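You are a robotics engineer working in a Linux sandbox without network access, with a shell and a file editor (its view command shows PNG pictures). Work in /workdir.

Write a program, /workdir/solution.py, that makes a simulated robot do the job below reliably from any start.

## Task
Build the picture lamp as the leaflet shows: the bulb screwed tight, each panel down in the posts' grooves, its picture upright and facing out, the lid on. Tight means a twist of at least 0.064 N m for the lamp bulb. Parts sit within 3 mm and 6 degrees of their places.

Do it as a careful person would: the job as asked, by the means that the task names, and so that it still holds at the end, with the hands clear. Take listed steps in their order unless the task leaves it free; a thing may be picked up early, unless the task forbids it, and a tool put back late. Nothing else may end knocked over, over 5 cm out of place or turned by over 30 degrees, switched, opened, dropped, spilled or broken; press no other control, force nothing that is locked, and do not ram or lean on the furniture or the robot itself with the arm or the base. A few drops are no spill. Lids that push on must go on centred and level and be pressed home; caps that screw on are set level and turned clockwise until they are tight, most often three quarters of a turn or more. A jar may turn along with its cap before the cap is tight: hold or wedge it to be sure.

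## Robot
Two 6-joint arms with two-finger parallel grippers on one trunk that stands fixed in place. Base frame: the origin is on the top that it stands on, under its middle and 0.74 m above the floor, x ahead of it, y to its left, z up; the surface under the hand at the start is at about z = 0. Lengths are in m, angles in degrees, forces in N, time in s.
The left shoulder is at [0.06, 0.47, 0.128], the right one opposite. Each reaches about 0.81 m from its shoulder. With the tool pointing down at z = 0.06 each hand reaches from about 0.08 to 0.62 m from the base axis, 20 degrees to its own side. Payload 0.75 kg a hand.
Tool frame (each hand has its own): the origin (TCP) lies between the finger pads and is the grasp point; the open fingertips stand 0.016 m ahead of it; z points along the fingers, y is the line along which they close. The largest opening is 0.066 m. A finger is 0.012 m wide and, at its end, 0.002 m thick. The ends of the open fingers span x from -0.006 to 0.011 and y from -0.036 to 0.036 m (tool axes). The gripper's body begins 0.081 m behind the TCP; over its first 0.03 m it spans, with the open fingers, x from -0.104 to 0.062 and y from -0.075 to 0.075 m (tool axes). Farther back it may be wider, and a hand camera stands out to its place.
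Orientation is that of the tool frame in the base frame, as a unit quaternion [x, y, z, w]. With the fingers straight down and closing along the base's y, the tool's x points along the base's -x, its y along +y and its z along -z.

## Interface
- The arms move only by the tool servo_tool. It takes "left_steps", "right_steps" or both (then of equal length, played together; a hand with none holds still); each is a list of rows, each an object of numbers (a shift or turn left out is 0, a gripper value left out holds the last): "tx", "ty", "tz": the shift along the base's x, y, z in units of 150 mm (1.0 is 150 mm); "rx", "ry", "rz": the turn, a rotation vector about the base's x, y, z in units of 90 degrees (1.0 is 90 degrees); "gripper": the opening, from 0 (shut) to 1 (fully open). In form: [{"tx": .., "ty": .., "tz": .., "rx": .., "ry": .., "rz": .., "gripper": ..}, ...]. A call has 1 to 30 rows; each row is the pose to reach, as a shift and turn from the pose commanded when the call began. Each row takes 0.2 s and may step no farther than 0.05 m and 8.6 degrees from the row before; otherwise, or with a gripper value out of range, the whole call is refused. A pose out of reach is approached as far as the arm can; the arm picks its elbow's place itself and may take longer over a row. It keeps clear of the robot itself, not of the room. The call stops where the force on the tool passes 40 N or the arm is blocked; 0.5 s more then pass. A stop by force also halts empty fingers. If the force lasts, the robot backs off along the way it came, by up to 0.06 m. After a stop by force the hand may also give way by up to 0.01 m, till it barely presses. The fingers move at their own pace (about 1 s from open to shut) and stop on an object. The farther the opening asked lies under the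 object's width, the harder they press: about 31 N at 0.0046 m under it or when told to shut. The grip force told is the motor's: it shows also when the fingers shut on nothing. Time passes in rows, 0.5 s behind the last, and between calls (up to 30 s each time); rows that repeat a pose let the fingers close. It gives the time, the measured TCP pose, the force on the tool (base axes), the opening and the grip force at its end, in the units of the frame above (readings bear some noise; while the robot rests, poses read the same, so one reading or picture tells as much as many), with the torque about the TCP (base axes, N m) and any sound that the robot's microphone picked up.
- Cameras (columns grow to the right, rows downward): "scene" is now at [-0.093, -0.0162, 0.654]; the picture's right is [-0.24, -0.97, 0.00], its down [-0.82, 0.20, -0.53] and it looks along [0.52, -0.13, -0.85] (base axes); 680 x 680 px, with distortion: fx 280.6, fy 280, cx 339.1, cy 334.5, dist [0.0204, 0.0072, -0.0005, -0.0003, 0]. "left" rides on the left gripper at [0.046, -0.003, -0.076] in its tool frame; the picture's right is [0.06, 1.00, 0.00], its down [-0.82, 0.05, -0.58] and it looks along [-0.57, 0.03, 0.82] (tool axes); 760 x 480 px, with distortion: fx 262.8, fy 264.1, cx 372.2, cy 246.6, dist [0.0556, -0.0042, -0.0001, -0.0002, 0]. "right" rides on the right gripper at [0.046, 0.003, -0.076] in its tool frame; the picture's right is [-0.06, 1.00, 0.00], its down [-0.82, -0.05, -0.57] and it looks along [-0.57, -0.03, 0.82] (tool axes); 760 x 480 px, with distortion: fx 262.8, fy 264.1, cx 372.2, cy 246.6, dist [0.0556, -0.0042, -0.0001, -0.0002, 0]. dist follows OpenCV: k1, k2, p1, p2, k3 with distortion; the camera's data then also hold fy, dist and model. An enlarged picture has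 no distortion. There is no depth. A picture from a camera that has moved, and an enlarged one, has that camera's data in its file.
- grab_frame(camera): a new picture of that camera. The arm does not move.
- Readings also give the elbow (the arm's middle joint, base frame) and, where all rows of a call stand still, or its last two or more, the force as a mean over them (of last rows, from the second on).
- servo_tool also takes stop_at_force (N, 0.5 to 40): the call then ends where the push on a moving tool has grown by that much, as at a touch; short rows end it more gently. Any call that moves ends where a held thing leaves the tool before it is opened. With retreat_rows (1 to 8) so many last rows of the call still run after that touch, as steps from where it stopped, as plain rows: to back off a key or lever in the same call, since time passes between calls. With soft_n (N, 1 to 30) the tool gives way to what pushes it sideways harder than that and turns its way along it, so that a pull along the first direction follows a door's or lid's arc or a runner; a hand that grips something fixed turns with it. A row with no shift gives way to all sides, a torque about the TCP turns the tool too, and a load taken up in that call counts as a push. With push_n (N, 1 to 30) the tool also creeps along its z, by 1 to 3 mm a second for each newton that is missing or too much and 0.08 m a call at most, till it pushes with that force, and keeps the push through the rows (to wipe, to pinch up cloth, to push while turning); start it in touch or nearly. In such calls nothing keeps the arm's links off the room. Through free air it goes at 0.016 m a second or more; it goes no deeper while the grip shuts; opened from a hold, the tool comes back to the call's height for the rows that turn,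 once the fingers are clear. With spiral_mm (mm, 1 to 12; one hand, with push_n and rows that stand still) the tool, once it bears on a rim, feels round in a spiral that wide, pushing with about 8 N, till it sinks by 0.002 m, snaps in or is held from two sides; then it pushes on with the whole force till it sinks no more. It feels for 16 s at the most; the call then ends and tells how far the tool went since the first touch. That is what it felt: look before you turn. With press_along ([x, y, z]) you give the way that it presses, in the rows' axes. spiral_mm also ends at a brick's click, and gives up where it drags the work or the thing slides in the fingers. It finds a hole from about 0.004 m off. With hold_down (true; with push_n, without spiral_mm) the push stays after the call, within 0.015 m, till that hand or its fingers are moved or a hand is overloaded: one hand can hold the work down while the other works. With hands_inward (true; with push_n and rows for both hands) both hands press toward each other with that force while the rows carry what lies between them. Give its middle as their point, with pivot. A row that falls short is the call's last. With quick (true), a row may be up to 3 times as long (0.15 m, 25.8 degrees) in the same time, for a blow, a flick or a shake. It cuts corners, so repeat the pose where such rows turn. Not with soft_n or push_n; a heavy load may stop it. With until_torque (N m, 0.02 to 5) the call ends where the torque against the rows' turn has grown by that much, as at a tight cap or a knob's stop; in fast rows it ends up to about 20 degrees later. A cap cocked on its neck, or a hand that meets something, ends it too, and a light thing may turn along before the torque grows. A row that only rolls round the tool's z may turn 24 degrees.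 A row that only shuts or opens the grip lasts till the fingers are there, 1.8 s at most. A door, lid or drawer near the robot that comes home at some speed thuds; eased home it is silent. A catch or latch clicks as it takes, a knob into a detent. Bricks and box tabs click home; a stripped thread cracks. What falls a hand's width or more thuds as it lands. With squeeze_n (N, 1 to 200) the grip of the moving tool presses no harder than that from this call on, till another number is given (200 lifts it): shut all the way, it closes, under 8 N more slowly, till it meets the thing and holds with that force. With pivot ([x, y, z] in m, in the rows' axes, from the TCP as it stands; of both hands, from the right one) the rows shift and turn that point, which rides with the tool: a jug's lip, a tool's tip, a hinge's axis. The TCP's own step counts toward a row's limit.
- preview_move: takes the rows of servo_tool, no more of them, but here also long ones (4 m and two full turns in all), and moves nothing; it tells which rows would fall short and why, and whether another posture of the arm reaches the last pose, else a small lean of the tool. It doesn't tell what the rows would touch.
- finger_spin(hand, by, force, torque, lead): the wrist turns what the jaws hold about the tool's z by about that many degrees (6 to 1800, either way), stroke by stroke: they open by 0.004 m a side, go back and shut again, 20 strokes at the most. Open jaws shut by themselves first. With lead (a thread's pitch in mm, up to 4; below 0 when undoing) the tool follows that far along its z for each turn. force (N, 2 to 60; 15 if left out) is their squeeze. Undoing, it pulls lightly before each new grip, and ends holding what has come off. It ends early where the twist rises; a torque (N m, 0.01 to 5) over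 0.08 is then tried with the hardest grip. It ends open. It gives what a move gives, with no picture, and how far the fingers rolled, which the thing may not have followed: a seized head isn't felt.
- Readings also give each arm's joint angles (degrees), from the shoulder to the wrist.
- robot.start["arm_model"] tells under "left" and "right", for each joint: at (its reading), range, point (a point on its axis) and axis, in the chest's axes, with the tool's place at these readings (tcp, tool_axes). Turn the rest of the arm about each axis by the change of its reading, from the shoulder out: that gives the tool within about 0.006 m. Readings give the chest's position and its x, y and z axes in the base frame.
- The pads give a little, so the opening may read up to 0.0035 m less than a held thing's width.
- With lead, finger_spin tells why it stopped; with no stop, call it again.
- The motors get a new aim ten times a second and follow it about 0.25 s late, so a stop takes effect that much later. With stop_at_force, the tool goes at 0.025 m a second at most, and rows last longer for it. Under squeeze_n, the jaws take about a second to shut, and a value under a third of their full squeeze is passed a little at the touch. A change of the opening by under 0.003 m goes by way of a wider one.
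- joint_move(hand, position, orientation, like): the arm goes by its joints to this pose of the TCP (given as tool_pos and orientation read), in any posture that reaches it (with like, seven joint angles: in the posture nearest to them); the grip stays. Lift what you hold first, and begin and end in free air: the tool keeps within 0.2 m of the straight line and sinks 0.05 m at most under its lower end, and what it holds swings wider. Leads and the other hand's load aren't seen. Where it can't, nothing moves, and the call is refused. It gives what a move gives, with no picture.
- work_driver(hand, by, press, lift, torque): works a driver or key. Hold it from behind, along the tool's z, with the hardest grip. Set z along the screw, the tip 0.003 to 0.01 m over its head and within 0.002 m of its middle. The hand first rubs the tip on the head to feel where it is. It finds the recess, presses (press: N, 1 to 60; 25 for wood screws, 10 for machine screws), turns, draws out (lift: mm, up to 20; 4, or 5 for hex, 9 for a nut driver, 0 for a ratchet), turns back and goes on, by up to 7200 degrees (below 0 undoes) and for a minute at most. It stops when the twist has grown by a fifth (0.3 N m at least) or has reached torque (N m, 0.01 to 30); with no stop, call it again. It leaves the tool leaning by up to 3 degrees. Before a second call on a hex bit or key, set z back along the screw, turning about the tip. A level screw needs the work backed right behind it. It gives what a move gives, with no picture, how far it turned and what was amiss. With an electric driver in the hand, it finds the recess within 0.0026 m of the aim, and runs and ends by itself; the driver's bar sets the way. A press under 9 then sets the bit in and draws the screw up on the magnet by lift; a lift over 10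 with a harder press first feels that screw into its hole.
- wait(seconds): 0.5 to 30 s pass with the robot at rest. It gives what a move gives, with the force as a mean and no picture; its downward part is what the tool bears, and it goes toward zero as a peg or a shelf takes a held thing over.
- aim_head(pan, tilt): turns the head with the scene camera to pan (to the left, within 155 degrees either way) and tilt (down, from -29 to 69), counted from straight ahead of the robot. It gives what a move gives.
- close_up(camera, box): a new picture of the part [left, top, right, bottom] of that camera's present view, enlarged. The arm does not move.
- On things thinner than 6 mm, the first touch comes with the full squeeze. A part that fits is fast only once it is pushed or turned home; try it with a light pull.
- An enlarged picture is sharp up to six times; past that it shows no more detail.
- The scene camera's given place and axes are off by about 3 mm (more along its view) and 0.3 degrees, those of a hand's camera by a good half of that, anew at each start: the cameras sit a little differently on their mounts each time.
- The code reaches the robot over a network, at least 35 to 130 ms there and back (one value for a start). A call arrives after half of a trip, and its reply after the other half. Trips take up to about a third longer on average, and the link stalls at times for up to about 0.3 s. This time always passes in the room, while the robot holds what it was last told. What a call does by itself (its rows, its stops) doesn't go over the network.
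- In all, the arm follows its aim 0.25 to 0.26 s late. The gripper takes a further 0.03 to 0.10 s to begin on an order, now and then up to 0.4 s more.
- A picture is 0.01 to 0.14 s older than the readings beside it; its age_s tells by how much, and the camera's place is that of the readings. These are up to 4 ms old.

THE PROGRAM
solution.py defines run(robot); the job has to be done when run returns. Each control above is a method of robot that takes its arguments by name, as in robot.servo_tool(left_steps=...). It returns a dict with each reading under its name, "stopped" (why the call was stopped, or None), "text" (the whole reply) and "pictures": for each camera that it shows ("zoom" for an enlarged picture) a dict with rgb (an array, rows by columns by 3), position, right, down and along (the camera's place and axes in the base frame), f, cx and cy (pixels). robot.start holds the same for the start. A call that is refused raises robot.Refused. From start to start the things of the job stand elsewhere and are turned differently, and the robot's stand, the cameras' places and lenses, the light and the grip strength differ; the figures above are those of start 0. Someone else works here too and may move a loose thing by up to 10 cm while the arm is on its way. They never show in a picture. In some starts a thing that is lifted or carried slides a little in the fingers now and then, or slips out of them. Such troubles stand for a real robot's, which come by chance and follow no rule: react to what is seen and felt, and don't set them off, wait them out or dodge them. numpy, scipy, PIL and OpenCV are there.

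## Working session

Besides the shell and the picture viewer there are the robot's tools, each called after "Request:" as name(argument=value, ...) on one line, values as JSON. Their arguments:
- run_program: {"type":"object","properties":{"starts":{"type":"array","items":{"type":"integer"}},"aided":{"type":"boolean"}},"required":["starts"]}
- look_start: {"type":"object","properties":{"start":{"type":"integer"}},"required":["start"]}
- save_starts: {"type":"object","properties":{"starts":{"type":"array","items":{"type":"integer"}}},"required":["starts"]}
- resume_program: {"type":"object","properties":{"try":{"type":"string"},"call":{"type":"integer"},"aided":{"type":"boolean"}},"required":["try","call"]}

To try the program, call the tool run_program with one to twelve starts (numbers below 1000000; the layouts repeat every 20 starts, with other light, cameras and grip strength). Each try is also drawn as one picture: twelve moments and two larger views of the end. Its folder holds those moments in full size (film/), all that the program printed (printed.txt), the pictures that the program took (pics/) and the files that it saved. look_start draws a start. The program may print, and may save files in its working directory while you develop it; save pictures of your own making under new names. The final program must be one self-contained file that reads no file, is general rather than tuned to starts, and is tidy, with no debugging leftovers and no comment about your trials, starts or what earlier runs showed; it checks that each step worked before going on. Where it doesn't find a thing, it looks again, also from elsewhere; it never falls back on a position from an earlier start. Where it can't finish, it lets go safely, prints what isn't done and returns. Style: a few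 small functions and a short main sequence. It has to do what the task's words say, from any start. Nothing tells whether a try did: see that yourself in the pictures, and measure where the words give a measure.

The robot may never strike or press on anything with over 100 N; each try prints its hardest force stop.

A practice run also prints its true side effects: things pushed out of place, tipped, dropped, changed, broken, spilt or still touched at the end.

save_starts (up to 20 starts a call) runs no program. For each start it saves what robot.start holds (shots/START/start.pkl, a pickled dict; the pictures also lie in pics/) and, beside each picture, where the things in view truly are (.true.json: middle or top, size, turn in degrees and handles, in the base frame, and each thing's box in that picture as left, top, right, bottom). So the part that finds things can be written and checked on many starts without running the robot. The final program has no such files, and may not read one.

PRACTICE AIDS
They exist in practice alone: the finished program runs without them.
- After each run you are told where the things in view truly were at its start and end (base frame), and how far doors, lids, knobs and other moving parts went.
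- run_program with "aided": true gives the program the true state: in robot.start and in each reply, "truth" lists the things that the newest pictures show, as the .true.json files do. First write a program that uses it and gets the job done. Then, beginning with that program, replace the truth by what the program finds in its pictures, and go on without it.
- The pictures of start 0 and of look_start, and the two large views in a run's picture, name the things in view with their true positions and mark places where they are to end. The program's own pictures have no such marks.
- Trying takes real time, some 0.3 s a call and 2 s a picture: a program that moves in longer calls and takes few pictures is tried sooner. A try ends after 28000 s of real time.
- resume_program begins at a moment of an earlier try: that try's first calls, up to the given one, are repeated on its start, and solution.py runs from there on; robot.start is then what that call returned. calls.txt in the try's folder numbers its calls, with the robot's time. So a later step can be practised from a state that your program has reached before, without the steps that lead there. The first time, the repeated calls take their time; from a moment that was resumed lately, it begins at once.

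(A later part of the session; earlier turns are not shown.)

```bash
cd /workdir; cat src/h_steps.py dev/dbg.py dev/ld.py solution.py
```

```text
# ---------------------------------------------------------------- handling

def pick(bench, body, plan):
    """Looks at the body from above and from near by, grips it and lifts it clear."""
    arm, grip, kind = plan.arm, plan.grip, body.shape
    bench.call(arm)
    others = [other for other in [*bench.loose.values(), *bench.lamp()] if other.name != body.name]
    others += [Body("rack", RACK, body.pose)] if kind is PANEL else []
    aside = min((body.pose @ grip @ shift(y=side) for side in (-0.03, 0.03)), key=lambda pose: abs(pose[0, 3] - 0.25))
    arm.travel(shift(z=0.05) @ (aside if kind is PANEL else body.pose @ grip), WIDEST)
    doubt = arm.pose_doubt()[1] + recast(SURVEYED, body.pose, arm.pose())
    body.pose = arm.sight([body], others, doubt).move @ body.pose
    arm.move(shift(z=0.045) @ body.pose @ grip, gap=kind.width + 0.018)
    body.pose = arm.sight([body], others, recast(NEARBY, body.pose, arm.pose())).move @ body.pose
    for _ in range(3):
        arm.move(body.pose @ grip, 8 * MM)
        if length(offset(body.pose @ grip, arm.pose())[:3] * [1, 1, 0.5]) < 1.5 * MM:
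            break
    arm.grip(0)
    if not max(kind.width / 4, kind.width - 4 * MM) < arm.gap < kind.width + 2 * MM:
        raise Trouble(f"the fingers did not get the {body.name}")
    miss = six_of(inverse(arm.pose()) @ body.pose @ grip)
    arm.held, arm.source = body.at(motion(miss * [1, 0, 1, 0, 1, 0]) @ inverse(grip)), body.pose
    bench.loose.pop(body.name, None)
    arm.follow(arm.line(shift(z=0.035) @ arm.pose(), 8 * MM), rest=False)


def lower(arm, goal, step):
    """Lowers the load toward the goal; gives the height at which it stays."""
    arm.move(goal @ inverse(arm.held.pose), step)
    return arm.load()[0].pose[2, 3]


def release(arm):
    """Takes the strain off the arm, opens the fingers and draws them up."""
    arm.follow([arm.joints])
    arm.grip(arm.held.shape.width + 0.018)
    arm.held = None
    arm.follow(arm.line(shift(z=0.035) @ arm.pose(), 8 * MM), rest=False)


def set_down(arm, goal):
    """Stands the load at the goal and lets go; gives the pose in which it was left."""
    arm.travel(goal @ inverse(arm.held.pose))
    arm.check_load()
    lower(arm, shift(z=0.025) @ goal, 0.015)
    lower(arm, shift(z=-6 * MM) @ goal, 4 * MM)
    pose = arm.load()[0].pose
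    release(arm)
    return pose


def look_ahead(bench, arm, seat):
    """Carries the load to the lamp and looks at both. The lid would hide the lamp, so it stops beside it."""
    pose = bench.place @ seat @ inverse(arm.held.pose)
    if arm.held.shape is LID:
        pose = max((pose @ shift(-0.015, side) for side in (-0.115, 0.115)),
                   key=lambda pose: 2 * length(pose[:2, 3]) - length(pose[:2, 3] - arm.shoulder[:2]))
    arm.travel(pose)
    arm.check_load()
    bench.sight_lamp(arm)


def insert(bench, arm, seat):
    """Lowers the load into its seat. Where it stays on the rim, it is lifted and aimed anew, at last a little aside."""
    name, kind = arm.held.name, arm.held.shape
    for aside in [(0, 0)] * 3 + list(ring(1.2 * MM, 0, 4)[:, :2]):
        mouth = seat @ shift(*aside, kind.depth)
        look_ahead(bench, arm, seat)
        if kind is LID:
            arm.travel(bench.place @ seat @ inverse(arm.held.pose))
        arm.hover(bench.place @ mouth, 7 * MM)
        arm.check_load()
        if kind is not LID:
            bench.sight_lamp(arm)
        arm.dip(bench.place @ mouth, 0.6 * MM if kind is PANEL else 0.9 * MM)
        goal = bench.place @ seat
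        height = lower(arm, goal @ shift(z=kind.depth - 0.013), 3 * MM) - goal[2, 3]
        arm.note("entered", height)  #DEV
        if height < max(kind.depth / 2, kind.depth - 5 * MM):
            for _ in range(3):
                height = lower(arm, goal @ shift(z=-6 * MM), 5 * MM) - goal[2, 3]
                arm.note("pressed", height)  #DEV
                if height < 3 * MM:
                    break
            return release(arm)
    raise Trouble(f"the {name} does not go in")


def is_seated(bench, arm, name, seat):
    """Looks whether the part sits in its seat. One that shows near it, but not in it, counts as loose."""
    kind = PARTS[name][0]
    if kind is LID:
        arm.move(arm.above(shift(z=0.02) @ arm.pose()))
    else:
        centre = bench.place @ shift(*seat[:2, 3] / 2, 0.18)
        arm.travel(shift(*centre[:3, 3]) @ turn(z=yaw_of(arm.pose() @ DOWN)) @ DOWN, WIDEST)
        bench.sight_lamp(arm, [Body(name, kind, bench.place @ seat, 3 * MM)])
    body = Body(name, kind, bench.place @ seat)
    body.pose = arm.sight([body], bench.lamp(), recast(spread([1, 1, 3], 1), body.pose, arm.pose())).move @ body.pose
    error = inverse(bench.place @ seat) @ body.pose
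    arm.note("seated", *six_of(error))  #DEV
    if abs(error[2, 3]) < 3 * MM and tilt_of(error) < (2 if kind is LID else 5) * DEG:
        return True
    bench.loose[name] = body
    return False


def build_in(bench, name, seats):
    """Puts the part into the handiest of these seats, and sees that it sits there."""
    arm = next((arm for arm in bench.arms if arm.held), None)
    if arm:
        seat = max(seats, key=lambda seat: arm.room(arm.joints_for(bench.place @ seat @ inverse(arm.held.pose))))
    else:
        if name not in bench.loose:
            raise Trouble(f"the {name} is nowhere to be seen")
        plan = bench.plan(bench.loose[name], [bench.place @ seat for seat in seats])
        if plan is None:
            set_out(bench)
            raise Trouble(f"no hand can bring the {name} to the lamp")
        arm, seat = plan.arm, seats[plan.goal]
        pick(bench, bench.loose[name], plan)
    insert(bench, arm, seat)
    if not is_seated(bench, arm, name, seat):
        raise Trouble(f"the {name} does not sit right")
    bench.built[name] = seat


def around(seat, count=4):
    return [turn(z=2 * np.pi * index / count) @ seat for index in range(count)]


# ---------------------------------------------------------------- the steps

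def set_out(bench):
    """Stands the base where both arms can work on it."""
    goals = [bench.work_spot() @ pose for pose in around(np.eye(4))]
    if min(length(offset(goal, bench.place) * [1, 1, 0, 0, 0, 0.06]) for goal in goals) < 0.01:
        return
    height = BULB.grip + bench.built["bulb"][2, 3] if "bulb" in bench.built else BASE.grip
    plan = bench.plan(bench.lamp()[0], goals, grips_on(height, BASE.grips))
    if plan is None:
        raise Trouble("no hand can move the base")
    bench.call(plan.arm)
    pick(bench, bench.lamp()[0], plan)
    pose = set_down(plan.arm, goals[plan.goal])
    bench.place = shift(*pose[:2, 3]) @ turn(z=yaw_of(pose))
    plan.arm.travel(plan.arm.pose(), WIDEST)
    bench.sight_lamp(plan.arm)


def stroke(bench, arm, path):
    """Turns the gripped bulb along the path while pressing the base onto the table; tells whether it is tight.

    It is tight when the base is seen to turn along while the wrist is wound up by more than TIGHT_TWIST.
    """
    sag, friction = arm.lag(arm.joints)
    press = np.eye(6)[SHOULDER] * (friction + 0.8 * DEG) + np.eye(6)[ELBOW] * 0.6 * DEG
    aims = list(np.array(path) - path[0] + arm.joints - sag + press)[1:]
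    rows, yaw = len(aims) if bench.screwed < LOOSE_TURNS else 2, yaw_of(bench.place)
    for first in range(0, len(aims), rows):
        arm.send(aims[first:first + rows])
        bench.screwed += rows * STROKE_STEP
        if rows == 2:
            bench.doubt = spread([2, 2, 0.3], [0.1, 0.1, 5])
            bench.sight_lamp(arm)
            twist = (arm.aim - arm.joints - friction)[ROLL] * WRIST_STIFFNESS
            arm.note("twist", twist, wrap(yaw - yaw_of(bench.place)) / DEG / 1e3, arm.reply[arm.side + "_torque"][2])  #DEV
            if wrap(yaw - yaw_of(bench.place)) > 3 * DEG:
                return twist > TIGHT_TWIST
            yaw = yaw_of(bench.place)
    return False


STROKE_STEP, LOOSE_TURNS = 6 * DEG, 800 * DEG
WRIST_STIFFNESS, TIGHT_TWIST = 10.4, 0.09  # N m per radian, N m


def screw_tight(bench):
    """Turns the bulb clockwise, stroke by stroke, with the hand's bulky side away from the trunk."""
    arm = min(bench.arms, key=lambda arm: length(arm.pose()[:3, 3] - bench.place[:3, 3]))
    bench.call(arm)
    x, y = bench.place[:2, 3] - arm.shoulder[:2]
    first = min(np.arctan2(y, x) + 165 * DEG, max(np.arctan2(y, x), 78 * DEG))

    def poses():
        axis = shift(*(bench.place @ bench.built["bulb"])[:3, 3])
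        return [axis @ grip for grip in grips_on(BULB.grip, first - STROKE_STEP * np.arange(27), [0])]

    arm.travel(poses()[0], BULB.width + 0.018)
    bench.sight_lamp(arm)
    for _ in range(12):
        arm.move(poses()[0])
        arm.grip(0)
        if arm.gap < BULB.width - 4 * MM:
            raise Trouble("the fingers did not get the bulb")
        path = [arm.joints_for(pose) for pose in poses()]
        tight = stroke(bench, arm, path)
        arm.follow([arm.joints])
        arm.grip(BULB.width + 0.018)
        bench.built["bulb"] = shift(z=max(TIGHT_BULB[2, 3], SEATS[BULB][2, 3] - bench.screwed * 2.9 * MM / (2 * np.pi)))
        if tight:
            del bench.built["bulb"]
            seated = is_seated(bench, arm, "bulb", TIGHT_BULB)
            bench.built["bulb"] = TIGHT_BULB
            if seated:
                return
            raise Trouble("the bulb is stuck above its seat")
        arm.follow([joints for joints in path[::-1] if joints[ROLL] < arm.joints[ROLL]])
        bench.sight_lamp(arm)
    raise Trouble("the bulb does not come tight")


def stand_post(bench):
    """Stands the leftmost loose post in the leftmost free hole, its grooves toward its neighbours."""
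    taken = [bench.built[name] for name in POSTS if name in bench.built]
    free = [seat for seat in around(SEATS[POST]) if not any(np.allclose(seat, other) for other in taken)]
    posts = [body for body in [*bench.loose.values()] if body.shape is POST]
    held = [arm.held.name for arm in bench.arms if arm.held]
    if not posts and not held:
        raise Trouble("no further post is to be seen")
    name = held[0] if held else max(posts, key=lambda post: post.pose[1, 3]).name
    build_in(bench, name, [max(free, key=lambda seat: (bench.place @ seat)[1, 3])])


def slide_panel(bench, index):
    """Slides a panel in. The first one takes the side that suits all four best; the others follow it."""
    names = [f"{colour} panel" for colour in PANELS]

    def cost(first):
        plans = [bench.plan(bench.loose[name], [bench.place @ seat])
                 for name, seat in zip(names, around(first)) if name in bench.loose]
        return sum(plan.cost if plan else 1000 for plan in plans)

    first = bench.built[names[0]] if index else min(around(SEATS[PANEL]), key=cost)
    build_in(bench, names[index], [around(first)[index]])


def recover(bench):
    """Brings the hands up and to rest, and looks over the table again."""
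    for arm in bench.arms:
        if arm.held and arm.gap < arm.held.shape.width / 4:
            arm.held = None
        if not arm.held:
            arm.grip(min(WIDEST, arm.gap + 0.012))
        arm.travel(arm.pose())
        arm.restate(arm.joints)
        if arm.held and arm.held.shape is BASE:
            set_down(arm, arm.source)
    bench.survey()


def persist(bench, step):
    """Tries the step, after each failure from a new look at the table; tells whether it was done."""
    for attempt in range(5):
        try:
            if attempt:
                recover(bench)
            step(bench)
            return True
        except (Trouble, bench.robot.Refused) as trouble:
            print("Trouble:", trouble)
    return False


def clear_hands(bench):
    """Puts back what is still held and takes the hands away."""
    for arm in bench.arms:
        if arm.held:
            set_down(arm, arm.source)
        bench.rest(arm)


STEPS = [("finding the parts", Bench.survey),
         ("setting out the base", set_out),
         ("setting the bulb in", lambda bench: build_in(bench, "bulb", around(SEATS[BULB], 12))),
         ("screwing the bulb tight", screw_tight),
         *((name, stand_post) for name in POSTS),
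         *((f"the {colour} panel", functools.partial(slide_panel, index=index)) for index, colour in enumerate(PANELS)),
         ("the lid", lambda bench: build_in(bench, "lid", around(SEATS[LID])))]


def run(robot):
    bench = Bench(robot)
    left = list(STEPS)
    while left and persist(bench, left[0][1]):
        left.pop(0)
    persist(bench, clear_hands)
    print("Not done: " + ", ".join(label for label, _ in left) if left else "The lamp is built.")
# development harness: logs to dev.txt, saves overlays and checkpoints
import sys,time,traceback; sys.path.insert(0,'/workdir/dev')
import ld
from ld import *
from x import Log,truth
F=open('dev.txt','w'); N=[0]; R=[None,0]; LAG=[]
def say(*a): print(R[0].n+R[1],*a,file=F,flush=True)
def debug(a,v,bodies,others,f):
    ot=[*others,*a.fingers()]; N[0]+=1
    cv2.imwrite('f%03d.jpg'%N[0],draw(v,[b.at(f.move@b.pose) for b in bodies],ot))
    pickle.dump(dict(rgb=cv2.imencode('.png',v.rgb)[1],pose=v.pose,focal=v.focal,centre=v.centre,tool=a.pose(),gap=a.gap,move=f.move,bodies=[(b.name,b.pose) for b in bodies],others=[(b.name,b.pose,b.margin) for b in ot]),open('f%03d.pkl'%N[0],'wb'))
    say('  f%03d'%N[0],a.side[0],sys._getframe(2).f_code.co_name,bodies[0].name,len(bodies),'found %.2f'%f.found,f.points,offset(f.move@bodies[0].pose,bodies[0].pose)*U,'gap %.1f'%(a.gap*1e3))
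def note(a,tag,*v): say('  ',tag,np.array(v)*(U if len(v)==6 else 1e3))
def sdebug(b,s):
    N[0]+=1; cv2.imwrite('f%03d.jpg'%N[0],draw(s.view,[*b.loose.values(),*(b.lamp() if b.place is not None else [])] or [TRUNK]))
    v=s.view; pickle.dump(dict(rgb=cv2.imencode('.png',v.rgb)[1],pose=v.pose,focal=v.focal,centre=v.centre,built=b.built,place=b.place),open('f%03d.pkl'%N[0],'wb'))
    say('  f%03d survey'%N[0],b.place is not None and b.place[:2,3]*1e3,{n[:2]+n[-1]:round(float(getattr(x,'score',0)),2) for n,x in b.loose.items()})
Arm.debug=debug; Arm.note=note; Bench.debug=sdebug
_dip=Arm.dip
def dip(a,goal,slack):
    n=R[0].n; _dip(a,goal,slack); say('   dip',R[0].n-n,six_of(inverse(goal)@a.load()[0].pose)*U)
Arm.dip=dip
_follow=Arm.follow
def follow(a,path,gap=None,rest=True):
    q=a.joints; _follow(a,path,gap,rest)
    if rest: LAG.append((a.side,a.held and a.held.name,q,path[-2] if len(path)>1 else q,path[-1],a.joints))
Arm.follow=follow
_pick=ld.pick
def pick(bench,body,plan): say('  pick',body.name,plan.arm.side,'cost %.1f'%plan.cost,'lean %.0f'%(180-tilt_of(plan.grip)/DEG),body.pose[:3,3]*1e3); _pick(bench,body,plan)
ld.pick=pick
KINDS={k:getattr(ld,k) for k in('BASE','BULB','POST','PANEL','LID')}
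class P(pickle.Pickler):
    def persistent_id(s,o): return 'robot' if o is R[0] else next((k for k,v in KINDS.items() if v is o),None)
class Q(pickle.Unpickler):
    def persistent_load(s,k): return R[0] if k=='robot' else KINDS[k]
def _print(*a): say('!!',*a); print(R[0].n+R[1],*a)
ld.print=_print
def main(robot,resume=None,hook=None):
    r=R[0]=Log(robot); first=0; t0=time.time()
    if resume: bench,first,R[1]=Q(open('/workdir/runs/'+resume+'.pkl','rb')).load()
    else: bench=Bench(r)
    try:
        for i in range(first,len(STEPS)):
            P(open('s%d.pkl'%i,'wb')).dump((bench,i,r.n+R[1])); say('STEP',i,STEPS[i][0],'real %.0f'%(time.time()-t0))
            if hook and hook(bench,i): break
            if not persist(bench,STEPS[i][1]): _print('NOT DONE',STEPS[i][0]); break
        else: _print('built')
        persist(bench,clear_hands)
    finally: pickle.dump(LAG,open('lag.pkl','wb'))
import sys,glob; sys.path.insert(0,'/workdir/dev'); sys.path.insert(0,'/workdir')
from rl import *
from mont import mont
for _f in sorted(glob.glob('/workdir/src/*.py')): exec(compile(open(_f).read(),_f,'exec'))
np.set_printoptions(precision=2,suppress=True,linewidth=200)
U=np.r_[[1e3]*3,[1/DEG]*3]
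def draw(v,bodies,others=(),col=(0,255,0),im=None,k=1):
    if im is None: im=cv2.resize(v.rgb[:,:,::-1],None,fx=k,fy=k,interpolation=cv2.INTER_CUBIC)
    P,N=v.outline(bodies,others)
    for p in (v.project(P)+.5)*k-.5: cv2.circle(im,tuple(np.rint(p*16).astype(int)),10,col,-1,cv2.LINE_AA,4)
    return im
def pose_of(o,h):
    T=shift(*o[h+'_tool_pos']); T[:3,:3]=Rotation.from_quat(o[h+'_orientation']).as_matrix(); return T
def shots(d):
    """(call no, camera, picture, last reading) for each picture of a run"""
    L=readlog(d); F=[f for f in sorted(glob.glob(d+'/pics/*.png'),key=lambda f:int(f.split('/')[-1].split('_')[0])) if not f.split('/')[-1].startswith('000_')]; out=[]; last=L[0][3]
    for i,n,kw,o,dt in L[1:]:
        if 'left_tool_pos' in o: last=o
        for c in o['pictures']: out.append((i,kw.get('camera',c),last))
    F=F[len(F)-len(out):]
    return [(i,c,f,o) for (i,c,o),f in zip(out,F)]
def tune(make,par,steps,data,rounds=2,doubt=spread(5,3)):
    """data: list of [view,[poses],others]; line scans on each parameter with refits of the pose"""
    def ev(p,keep=False):
        sh=make(**p); r=[]
        for D in data:
            v,ps,ot=D[:3]; f=v.refine([Body('x',sh,q) for q in ps],ot,ps[0],D[3] if len(D)>3 else doubt,np.zeros(6),2.0); r.append(f.found)
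            if keep: D[1]=[f.move@q for q in ps]
        return np.mean(r)
    for rd in range(rounds):
        for k,st in steps.items():
            xs=par[k]+st*np.arange(-2,3)/(1+rd*.7); ys=np.array([ev({**par,k:x}) for x in xs]); i=ys.argmax()
            par[k]=float(xs[i]+((xs[1]-xs[0])*.5*(ys[i-1]-ys[i+1])/(ys[i-1]-2*ys[i]+ys[i+1]-1e-12) if 0<i<4 else 0))
            sc=ev(par,True)
        print({k:round(v,2) for k,v in par.items()},round(sc,3),flush=True)
    return par
def loadviews(d):
    out=[]
    for k in pickle.load(open(d+'/views.pkl','rb')):
        v=View(dict(position=k['pose'][:3,3],right=k['pose'][:3,0],down=k['pose'][:3,1],along=k['pose'][:3,2],f=k['focal'][0],fy=k['focal'][1],cx=k['centre'][0],cy=k['centre'][1],rgb=k['rgb'])); v.k=k; out.append(v)
    return out
import sys; sys.path.insert(0,'/workdir/dev')
from dbg import *
def run(robot): main(robot)
```

Request:
run_program(starts=[20])

```text
start 20: the program ran to its end; ended at 625 s after 426 calls; force stops 0; side effects: none; picture: runs/018_start20/film.png
truly, at the start (base frame, m): lamp base middle [0.173, -0.069, 0.022], turned 137.0 degrees; corner post middle [0.24, -0.182, 0.053], turned 90.0 degrees; corner post middle [0.24, -0.229, 0.053], turned 90.0 degrees; corner post middle [0.24, -0.276, 0.053], turned 0.0 degrees; corner post middle [0.24, -0.323, 0.053], turned -90.0 degrees; white picture panel middle [0.371, 0.06, 0.044], turned -90.0 degrees; yellow picture panel middle [0.241, 0.165, 0.044], turned -90.0 degrees; blue picture panel middle [0.241, 0.06, 0.044], turned -90.0 degrees; green picture panel middle [0.371, 0.165, 0.044], turned -90.0 degrees; lamp lid middle [0.367, -0.341, 0.021], turned -120.0 degrees; lamp bulb middle [0.333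, -0.193, 0.033], turned -163.0 degrees; leaflet middle [0.554, -0.013, 0.133], turned -86.0 degrees; wiring chart middle [0.47, -0.496, 0.098], turned 0.0 degrees; sun gear middle [0.32, 0.395, 0.028], turned -90.0 degrees; shaft cap middle [0.24, 0.405, 0.006], turned 0.0 degrees
truly, at the end (base frame, m): lamp base middle [0.15, 0.015, 0.022], turned 40.0 degrees; corner post middle [0.24, -0.182, 0.053], turned 90.0 degrees; corner post middle [0.24, -0.229, 0.053], turned 90.0 degrees; corner post middle [0.24, -0.276, 0.053], turned 0.0 degrees; corner post middle [0.24, -0.323, 0.053], turned -90.0 degrees; white picture panel middle [0.371, 0.06, 0.044], turned -90.0 degrees; yellow picture panel middle [0.241, 0.165, 0.044], turned -90.0 degrees; blue picture panel middle [0.241, 0.06, 0.044], turned -90.0 degrees; green picture panel middle [0.371, 0.165, 0.044], turned -90.0 degrees; lamp lid middle [0.367, -0.341, 0.021], turned -120.0 degrees; lamp bulb middle [0.15, 0.015, 0.06], turned 133.0 degrees; sun gear middle [0.32, 0.395, 0.028], turned -90.0 degrees; shaft cap middle [0.24, 0.405, 0.006], turned 0.0 degrees; planet gear middle [0.298, 0.459, 0.009], turned -68.0 degrees; planet gear middle [0.232, 0.479, 0.009], turned -68.0 degrees; gearbox crank middle [0.41, 0.4, 0.016], turned -20.0 degrees
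160 Trouble: the bulb is stuck above its seat
227 Trouble: the bulb is stuck above its seat
332 Trouble: the bulb is stuck above its seat
377 Trouble: the bulb is stuck above its seat
424 Trouble: the bulb is stuck above its seat
424 NOT DONE screwing the bulb tight
```

```bash
cd /workdir; head -120 runs/018_start20/dev.txt
```

```text
2 STEP 0 finding the parts real 3
10   f001 survey [171.7027 -70.4891] {'lid': 0.75, 'bll': 0.64, 'grl': 0.79, 'whl': 0.78, 'yel': 0.78, 'po1': 0.69, 'po2': 0.66, 'po3': 0.7, 'po4': 0.66, 'bub': 0.56}
10 STEP 1 setting out the base real 21
13   f002 l sight_lamp base 1 found 0.86 436 [ 6.1892  6.9011 -1.0687  1.2428 -0.732  -0.7931] gap 66.0
16   f003 l sight_lamp base 1 found 0.85 472 [ 0.2107  0.474   0.1099  0.0709 -0.334   0.0393] gap 66.0
16   pick base left cost 0.0 lean 0 [172.0424 -70.2683   0.0963]
19   f004 l pick base 1 found 0.88 580 [-0.3226 -0.4385 -0.04   -0.0085  0.0201 -0.0854] gap 66.0
21   f005 l pick base 1 found 0.87 511 [ 0.0761 -0.2231  0.062   0.0246  0.0129  0.0316] gap 43.8
27   f006 l check_load base 1 found 0.77 427 [ 0.32    0.4396  0.5006  0.0841 -0.2102  0.0256] gap 25.5
35   f007 l sight_lamp base 1 found 0.88 600 [-0.3051 -0.1438  0.4326  0.218  -0.0729  0.2422] gap 65.6
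35 STEP 2 setting the bulb in real 78
35   pick bulb right cost 0.0 lean 0 [ 332.5392 -194.5742    0.2224]
40   f008 r sight_lamp base 1 found 0.87 449 [ 9.9397 -4.5728  1.7416 -0.9017 -1.2301  3.1908] gap 65.8
43   f009 r sight_lamp base 1 found 0.90 505 [ 1.3721 -0.7901  0.2684 -0.0317 -0.2651 -0.0742] gap 65.8
46   f010 r pick bulb 1 found 0.94 161 [-1.2517  1.7773  1.0187 -0.3773  0.3183 -0.0699] gap 65.8
48   f011 r pick bulb 1 found 0.94 216 [ 0.4034  0.9183 -0.7832  0.0209  0.1682 -0.0253] gap 42.9
54   f012 r check_load bulb 1 found 0.74 126 [-0.1004  0.2292 -0.8645 -0.1102  0.4081  0.0007] gap 23.0
55   f013 r sight_lamp base 1 found 0.90 404 [-2.1869 -0.1037  0.0596 -0.3494  0.4786  0.0302] gap 23.0
57   f014 r check_load bulb 1 found 0.69 129 [-0.1139 -0.0867 -0.0738 -0.2231  0.246   0.0016] gap 23.0
58   f015 r sight_lamp base 1 found 0.87 350 [-0.6196  1.2019 -0.0142 -0.0253  0.1325  0.2096] gap 23.0
62    dip 4 [-0.1596 -0.8925 -3.7207 -0.3873  0.2585  0.0939]
63    entered [1.2033]
64    pressed [1.1271]
70   f016 r sight_lamp base 1 found 0.90 398 [ 1.2995 -1.2398  0.0826 -0.1096  0.0197 -0.1398] gap 65.7
71   f017 r is_seated bulb 1 found 0.88 200 [ 0.7933 -0.1637  2.7477 -0.1219 -0.0392 -0.0139] gap 65.7
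71    seated [ 0.7164 -0.3729  2.7484 -0.1279 -0.005  -0.0141]
71 STEP 3 screwing the bulb tight real 147
74   f018 r sight_lamp base 2 found 0.80 506 [ 0.6756 -0.0645 -0.0473 -0.2204 -0.0913  0.1212] gap 42.7
81   f019 r sight_lamp base 2 found 0.77 460 [ 0.3036  0.4201  0.0093  0.0846 -0.0665  0.0506] gap 42.2
88   f020 r sight_lamp base 2 found 0.76 466 [ 0.5904 -0.5542  0.0243  0.0597 -0.0415 -0.1229] gap 42.5
95   f021 r sight_lamp base 2 found 0.75 451 [ 0.8242  0.4464 -0.0532  0.081  -0.0139  0.5638] gap 42.2
102   f022 r sight_lamp base 2 found 0.75 464 [ 0.0646 -0.7516  0.0675 -0.0702  0.1217 -0.7003] gap 42.3
109   f023 r sight_lamp base 2 found 0.76 470 [ 0.1484  0.1654 -0.0898 -0.0039 -0.026   0.1943] gap 42.7
116   f024 r sight_lamp base 2 found 0.75 466 [ 0.099   0.0407  0.0617  0.0282 -0.0239 -0.9201] gap 43.0
120   f025 r sight_lamp base 2 found 0.80 406 [-0.1015 -0.0989 -0.0963 -0.0069  0.0409  0.0585] gap 23.5
120    twist [48.1225 -0.0585 30.    ]
122   f026 r sight_lamp base 2 found 0.80 408 [ 0.2245 -0.0475  0.1531  0.014   0.0101  0.0198] gap 23.5
122    twist [ 5.8105 -0.0197 50.    ]
124   f027 r sight_lamp base 2 found 0.80 397 [-0.0691 -0.3579  0.0465  0.0495 -0.0132  0.0841] gap 23.5
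124    twist [23.4092 -0.0832 50.    ]
126   f028 r sight_lamp base 2 found 0.82 388 [ 0.2908 -0.2217 -0.2695  0.034  -0.0485 -0.0012] gap 23.5
126    twist [92.5966  0.0012 60.    ]
128   f029 r sight_lamp base 2 found 0.83 422 [-0.2811 -0.1048  0.1894 -0.0052 -0.0602 -0.0337] gap 23.5
128    twist [106.4179   0.0336  30.    ]
130   f030 r sight_lamp base 2 found 0.84 383 [-0.0855 -0.187  -0.0621  0.0039 -0.0719 -0.0602] gap 23.5
130    twist [67.5801  0.0606 70.    ]
132   f031 r sight_lamp base 2 found 0.83 384 [ 0.2769 -0.1139 -0.1002 -0.0217 -0.12    0.073 ] gap 23.5
132    twist [97.5509 -0.0723 70.    ]
134   f032 r sight_lamp base 2 found 0.81 403 [-0.3099  0.1342 -0.1794 -0.022  -0.1348 -0.0542] gap 23.5
134    twist [ 63.226    0.0538 100.    ]
136   f033 r sight_lamp base 2 found 0.80 413 [-0.0288 -0.2621  0.1767 -0.0636 -0.0414  0.0737] gap 23.5
136    twist [115.5318  -0.0741 110.    ]
138   f034 r sight_lamp base 2 found 0.78 413 [ 0.2053  0.0068 -0.0782  0.0637 -0.1247 -0.047 ] gap 23.5
138    twist [ 92.9588   0.0479 100.    ]
140   f035 r sight_lamp base 2 found 0.77 398 [-0.2691 -0.0634  0.247   0.0236 -0.092  -0.0082] gap 23.5
140    twist [64.1247  0.0088 50.    ]
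142   f036 r sight_lamp base 2 found 0.78 396 [ 0.0194  0.1634  0.1273 -0.0167 -0.0562 -0.0261] gap 23.5
142    twist [64.9117  0.0263 60.    ]
144   f037 r sight_lamp base 2 found 0.75 395 [-0.338  -0.0914  0.0659 -0.0233 -0.0171 -0.0032] gap 23.4
144    twist [128.995    0.0035 190.    ]
148   f038 r sight_lamp base 2 found 0.77 472 [ 0.9456  1.1337 -0.0705  0.1392  0.1302 -0.0763] gap 42.5
152   f039 r sight_lamp base 2 found 0.80 419 [ 0.7423 -0.3065 -0.0528  0.025   0.0029 -0.9713] gap 23.4
152    twist [332.9427   0.966  360.    ]
154   f040 r sight_lamp base 2 found 0.83 415 [-0.0068 -0.2492  0.0022  0.1806 -0.0093 -6.6853] gap 23.7
154    twist [431.9374   6.6493 600.    ]
159   f041 r sight_lamp base 1 found 0.89 377 [ 0.8545 -1.4308 -0.0559 -0.0308 -0.0042 -0.4809] gap 66.1
160   f042 r is_seated bulb 1 found 0.86 205 [-0.8718 -0.9952  3.6695 -0.6255  0.7689 -0.1408] gap 66.1
160    seated [-0.9745 -0.8846  3.672  -0.5301  0.8378 -0.1395]
160 !! Trouble: the bulb is stuck above its seat
178   f043 survey [163.5751  -0.8584] {'lid': 0.75, 'bll': 0.77, 'grl': 0.79, 'whl': 0.78, 'yel': 0.78, 'po1': 0.69, 'po2': 0.65, 'po3': 0.71, 'po4': 0.64}
181   f044 r sight_lamp base 2 found 0.81 500 [ 0.337   0.1783  0.2295 -0.1737 -0.042   0.0677] gap 43.1
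185   f045 r sight_lamp base 2 found 0.78 396 [-0.2305  0.0428  0.0322 -0.0953  0.2235 -0.3556] gap 23.1
185    twist [290.1847   0.3512 380.    ]
187   f046 r sight_lamp base 2 found 0.79 420 [ 0.0521 -0.0979 -0.0119 -0.0009  0.034  -0.0375] gap 22.7
187    twist [383.2068   0.0369 480.    ]
189   f047 r sight_lamp base 2 found 0.77 419 [-0.063  -0.013  -0.0065 -0.0022  0.0368  0.0386] gap 23.1
189    twist [278.334   -0.0394 370.    ]
191   f048 r sight_lamp base 2 found 0.78 401 [-0.2248  0.0053 -0.0896 -0.0845 -0.0312 -0.0615] gap 22.7
191    twist [388.1778   0.0605 470.    ]
193   f049 r sight_lamp base 2 found 0.79 398 [ 0.0462 -0.5583 -0.074   0.0174 -0.0641 -0.1626] gap 23.1
193    twist [227.9075   0.1634 360.    ]
195   f050 r sight_lamp base 2 found 0.80 430 [ 0.0204 -0.0307 -0.034   0.0321 -0.0703  0.1807] gap 23.1
195    twist [344.4929  -0.1779 470.    ]
197   f051 r sight_lamp base 2 found 0.81 399 [-0.0703 -0.2148 -0.0086  0.0574 -0.0888 -0.0753] gap 23.4
197    twist [312.1009   0.0768 410.    ]
199   f052 r sight_lamp base 2 found 0.83 407 [-0.1144 -0.1795  0.0339  0.037  -0.0756 -0.1093] gap 23.1
199    twist [336.4616   0.1099 440.    ]
201   f053 r sight_lamp base 2 found 0.83 434 [-0.4774  0.3092  0.0231  0.0408 -0.0814 -0.8482] gap 23.2
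201    twist [419.7549   0.8442 500.    ]
203   f054 r sight_lamp base 2 found 0.82 432 [-0.7375  0.5773 -0.0277  0.0141 -0.0443 -0.9831] gap 23.1
203    twist [341.8837   0.9783 330.    ]
205   f055 r sight_lamp base 2 found 0.84 429 [-0.2386  0.3033  0.0518 -0.0312 -0.0382 -0.567 ] gap 23.1
205    twist [449.2425   0.564  610.    ]
207   f056 r sight_lamp base 2 found 0.80 412 [-0.8448  1.3606  0.1724  0.0524  0.0327 -2.0696] gap 23.2
207    twist [349.7869   2.0592 490.    ]
209   f057 r sight_lamp base 2 found 0.81 399 [-0.0196  0.02   -0.0132 -0.0198  0.1001  0.0742] gap 23.0
209    twist [378.8409  -0.0753 550.    ]
213   f058 r sight_lamp base 2 found 0.76 484 [ 0.5359  1.6707 -0.0385  0.1255  0.0993 -0.0133] gap 43.2
217   f059 r sight_lamp base 2 found 0.79 376 [ 0.299   0.0651 -0.0156  0.0136 -0.0356 -0.9656] gap 23.5
217    twist [283.947    0.9613 360.    ]
219   f060 r sight_lamp base 2 found 0.82 397 [ 0.0096 -0.1549 -0.0416  0.2664 -0.0034 -0.1327] gap 23.3
219    twist [274.0279   0.1322 300.    ]
221   f061 r sight_lamp base 2 found 0.82 406 [-0.2062 -0.0365  0.0304  0.0309 -0.0275 -4.8752] gap 23.3
221    twist [319.2293   4.8511 450.    ]
226   f062 r sight_lamp base 1 found 0.90 373 [ 0.6757 -0.9497 -0.1509  0.0017 -0.0212 -0.3679] gap 66.0
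227   f063 r is_seated bulb 1 found 0.86 201 [-1.2105 -0.8403  3.8093 -0.5131  0.8474 -0.0228] gap 66.0
227    seated [ 1.1365  0.9328  3.8106  0.5764 -0.8057 -0.0213]
227 !! Trouble: the bulb is stuck above its seat
245   f064 survey [161.8951   1.9083] {'lid': 0.75, 'bll': 0.73, 'grl': 0.79, 'whl': 0.78, 'yel': 0.77, 'po1': 0.7, 'po2': 0.65, 'po3': 0.71, 'po4': 0.65}
248   f065 l sight_lamp base 2 found 0.78 537 [ 0.978  -1.5515  0.2937 -0.2082 -0.1644 -0.4577] gap 42.4
252   f066 l sight_lamp base 2 found 0.80 384 [-0.7758  0.0828  0.0523  0.2231  0.0411 -1.5276] gap 22.9
252    twist [438.5659   1.4963 580.    ]
254   f067 l sight_lamp base 2 found 0.79 400 [ 0.037   0.1075  0.0814  0.0798 -0.0048 -1.5363] gap 23.1
254    twist [332.6781   1.5103 430.    ]
256   f068 l sight_lamp base 2 found 0.80 412 [ 0.1761  0.2799 -0.1194  0.0738 -0.0058  0.0392] gap 23.1
256    twist [351.4853  -0.0377 480.    ]
258   f069 l sight_lamp base 2 found 0.81 418 [-0.0447  0.3483  0.0247  0.0394 -0.0594 -1.3655] gap 23.2
258    twist [379.1676   1.341  460.    ]
260   f070 l sight_lamp base 2 found 0.82 394 [-0.1265  0.0854 -0.0984  0.0235  0.0436 -0.0756] gap 22.8
260    twist [302.7335   0.0752 390.    ]
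```

```bash
cd /workdir; python mont.py v/a.png 3 0.8 runs/018_start20/f017.jpg runs/018_start20/f042.jpg runs/018_start20/f040.jpg; cat mont.py
```

```text
import sys,cv2,numpy as np
def mont(ims,cols,out,scale=1.0):
    ims=[cv2.imread(i) if isinstance(i,str) else i for i in ims]
    if scale!=1: ims=[cv2.resize(i,None,fx=scale,fy=scale,interpolation=cv2.INTER_AREA if scale<1 else cv2.INTER_CUBIC) for i in ims]
    h=max(i.shape[0] for i in ims);w=max(i.shape[1] for i in ims)
    r=(len(ims)+cols-1)//cols
    M=np.zeros((r*h,cols*w,3),np.uint8)
    for k,i in enumerate(ims): M[k//cols*h:k//cols*h+i.shape[0],k%cols*w:k%cols*w+i.shape[1]]=i
    cv2.imwrite(out,M)
if __name__=='__main__':
    mont(sys.argv[4:],int(sys.argv[2]),sys.argv[1],float(sys.argv[3]))
```

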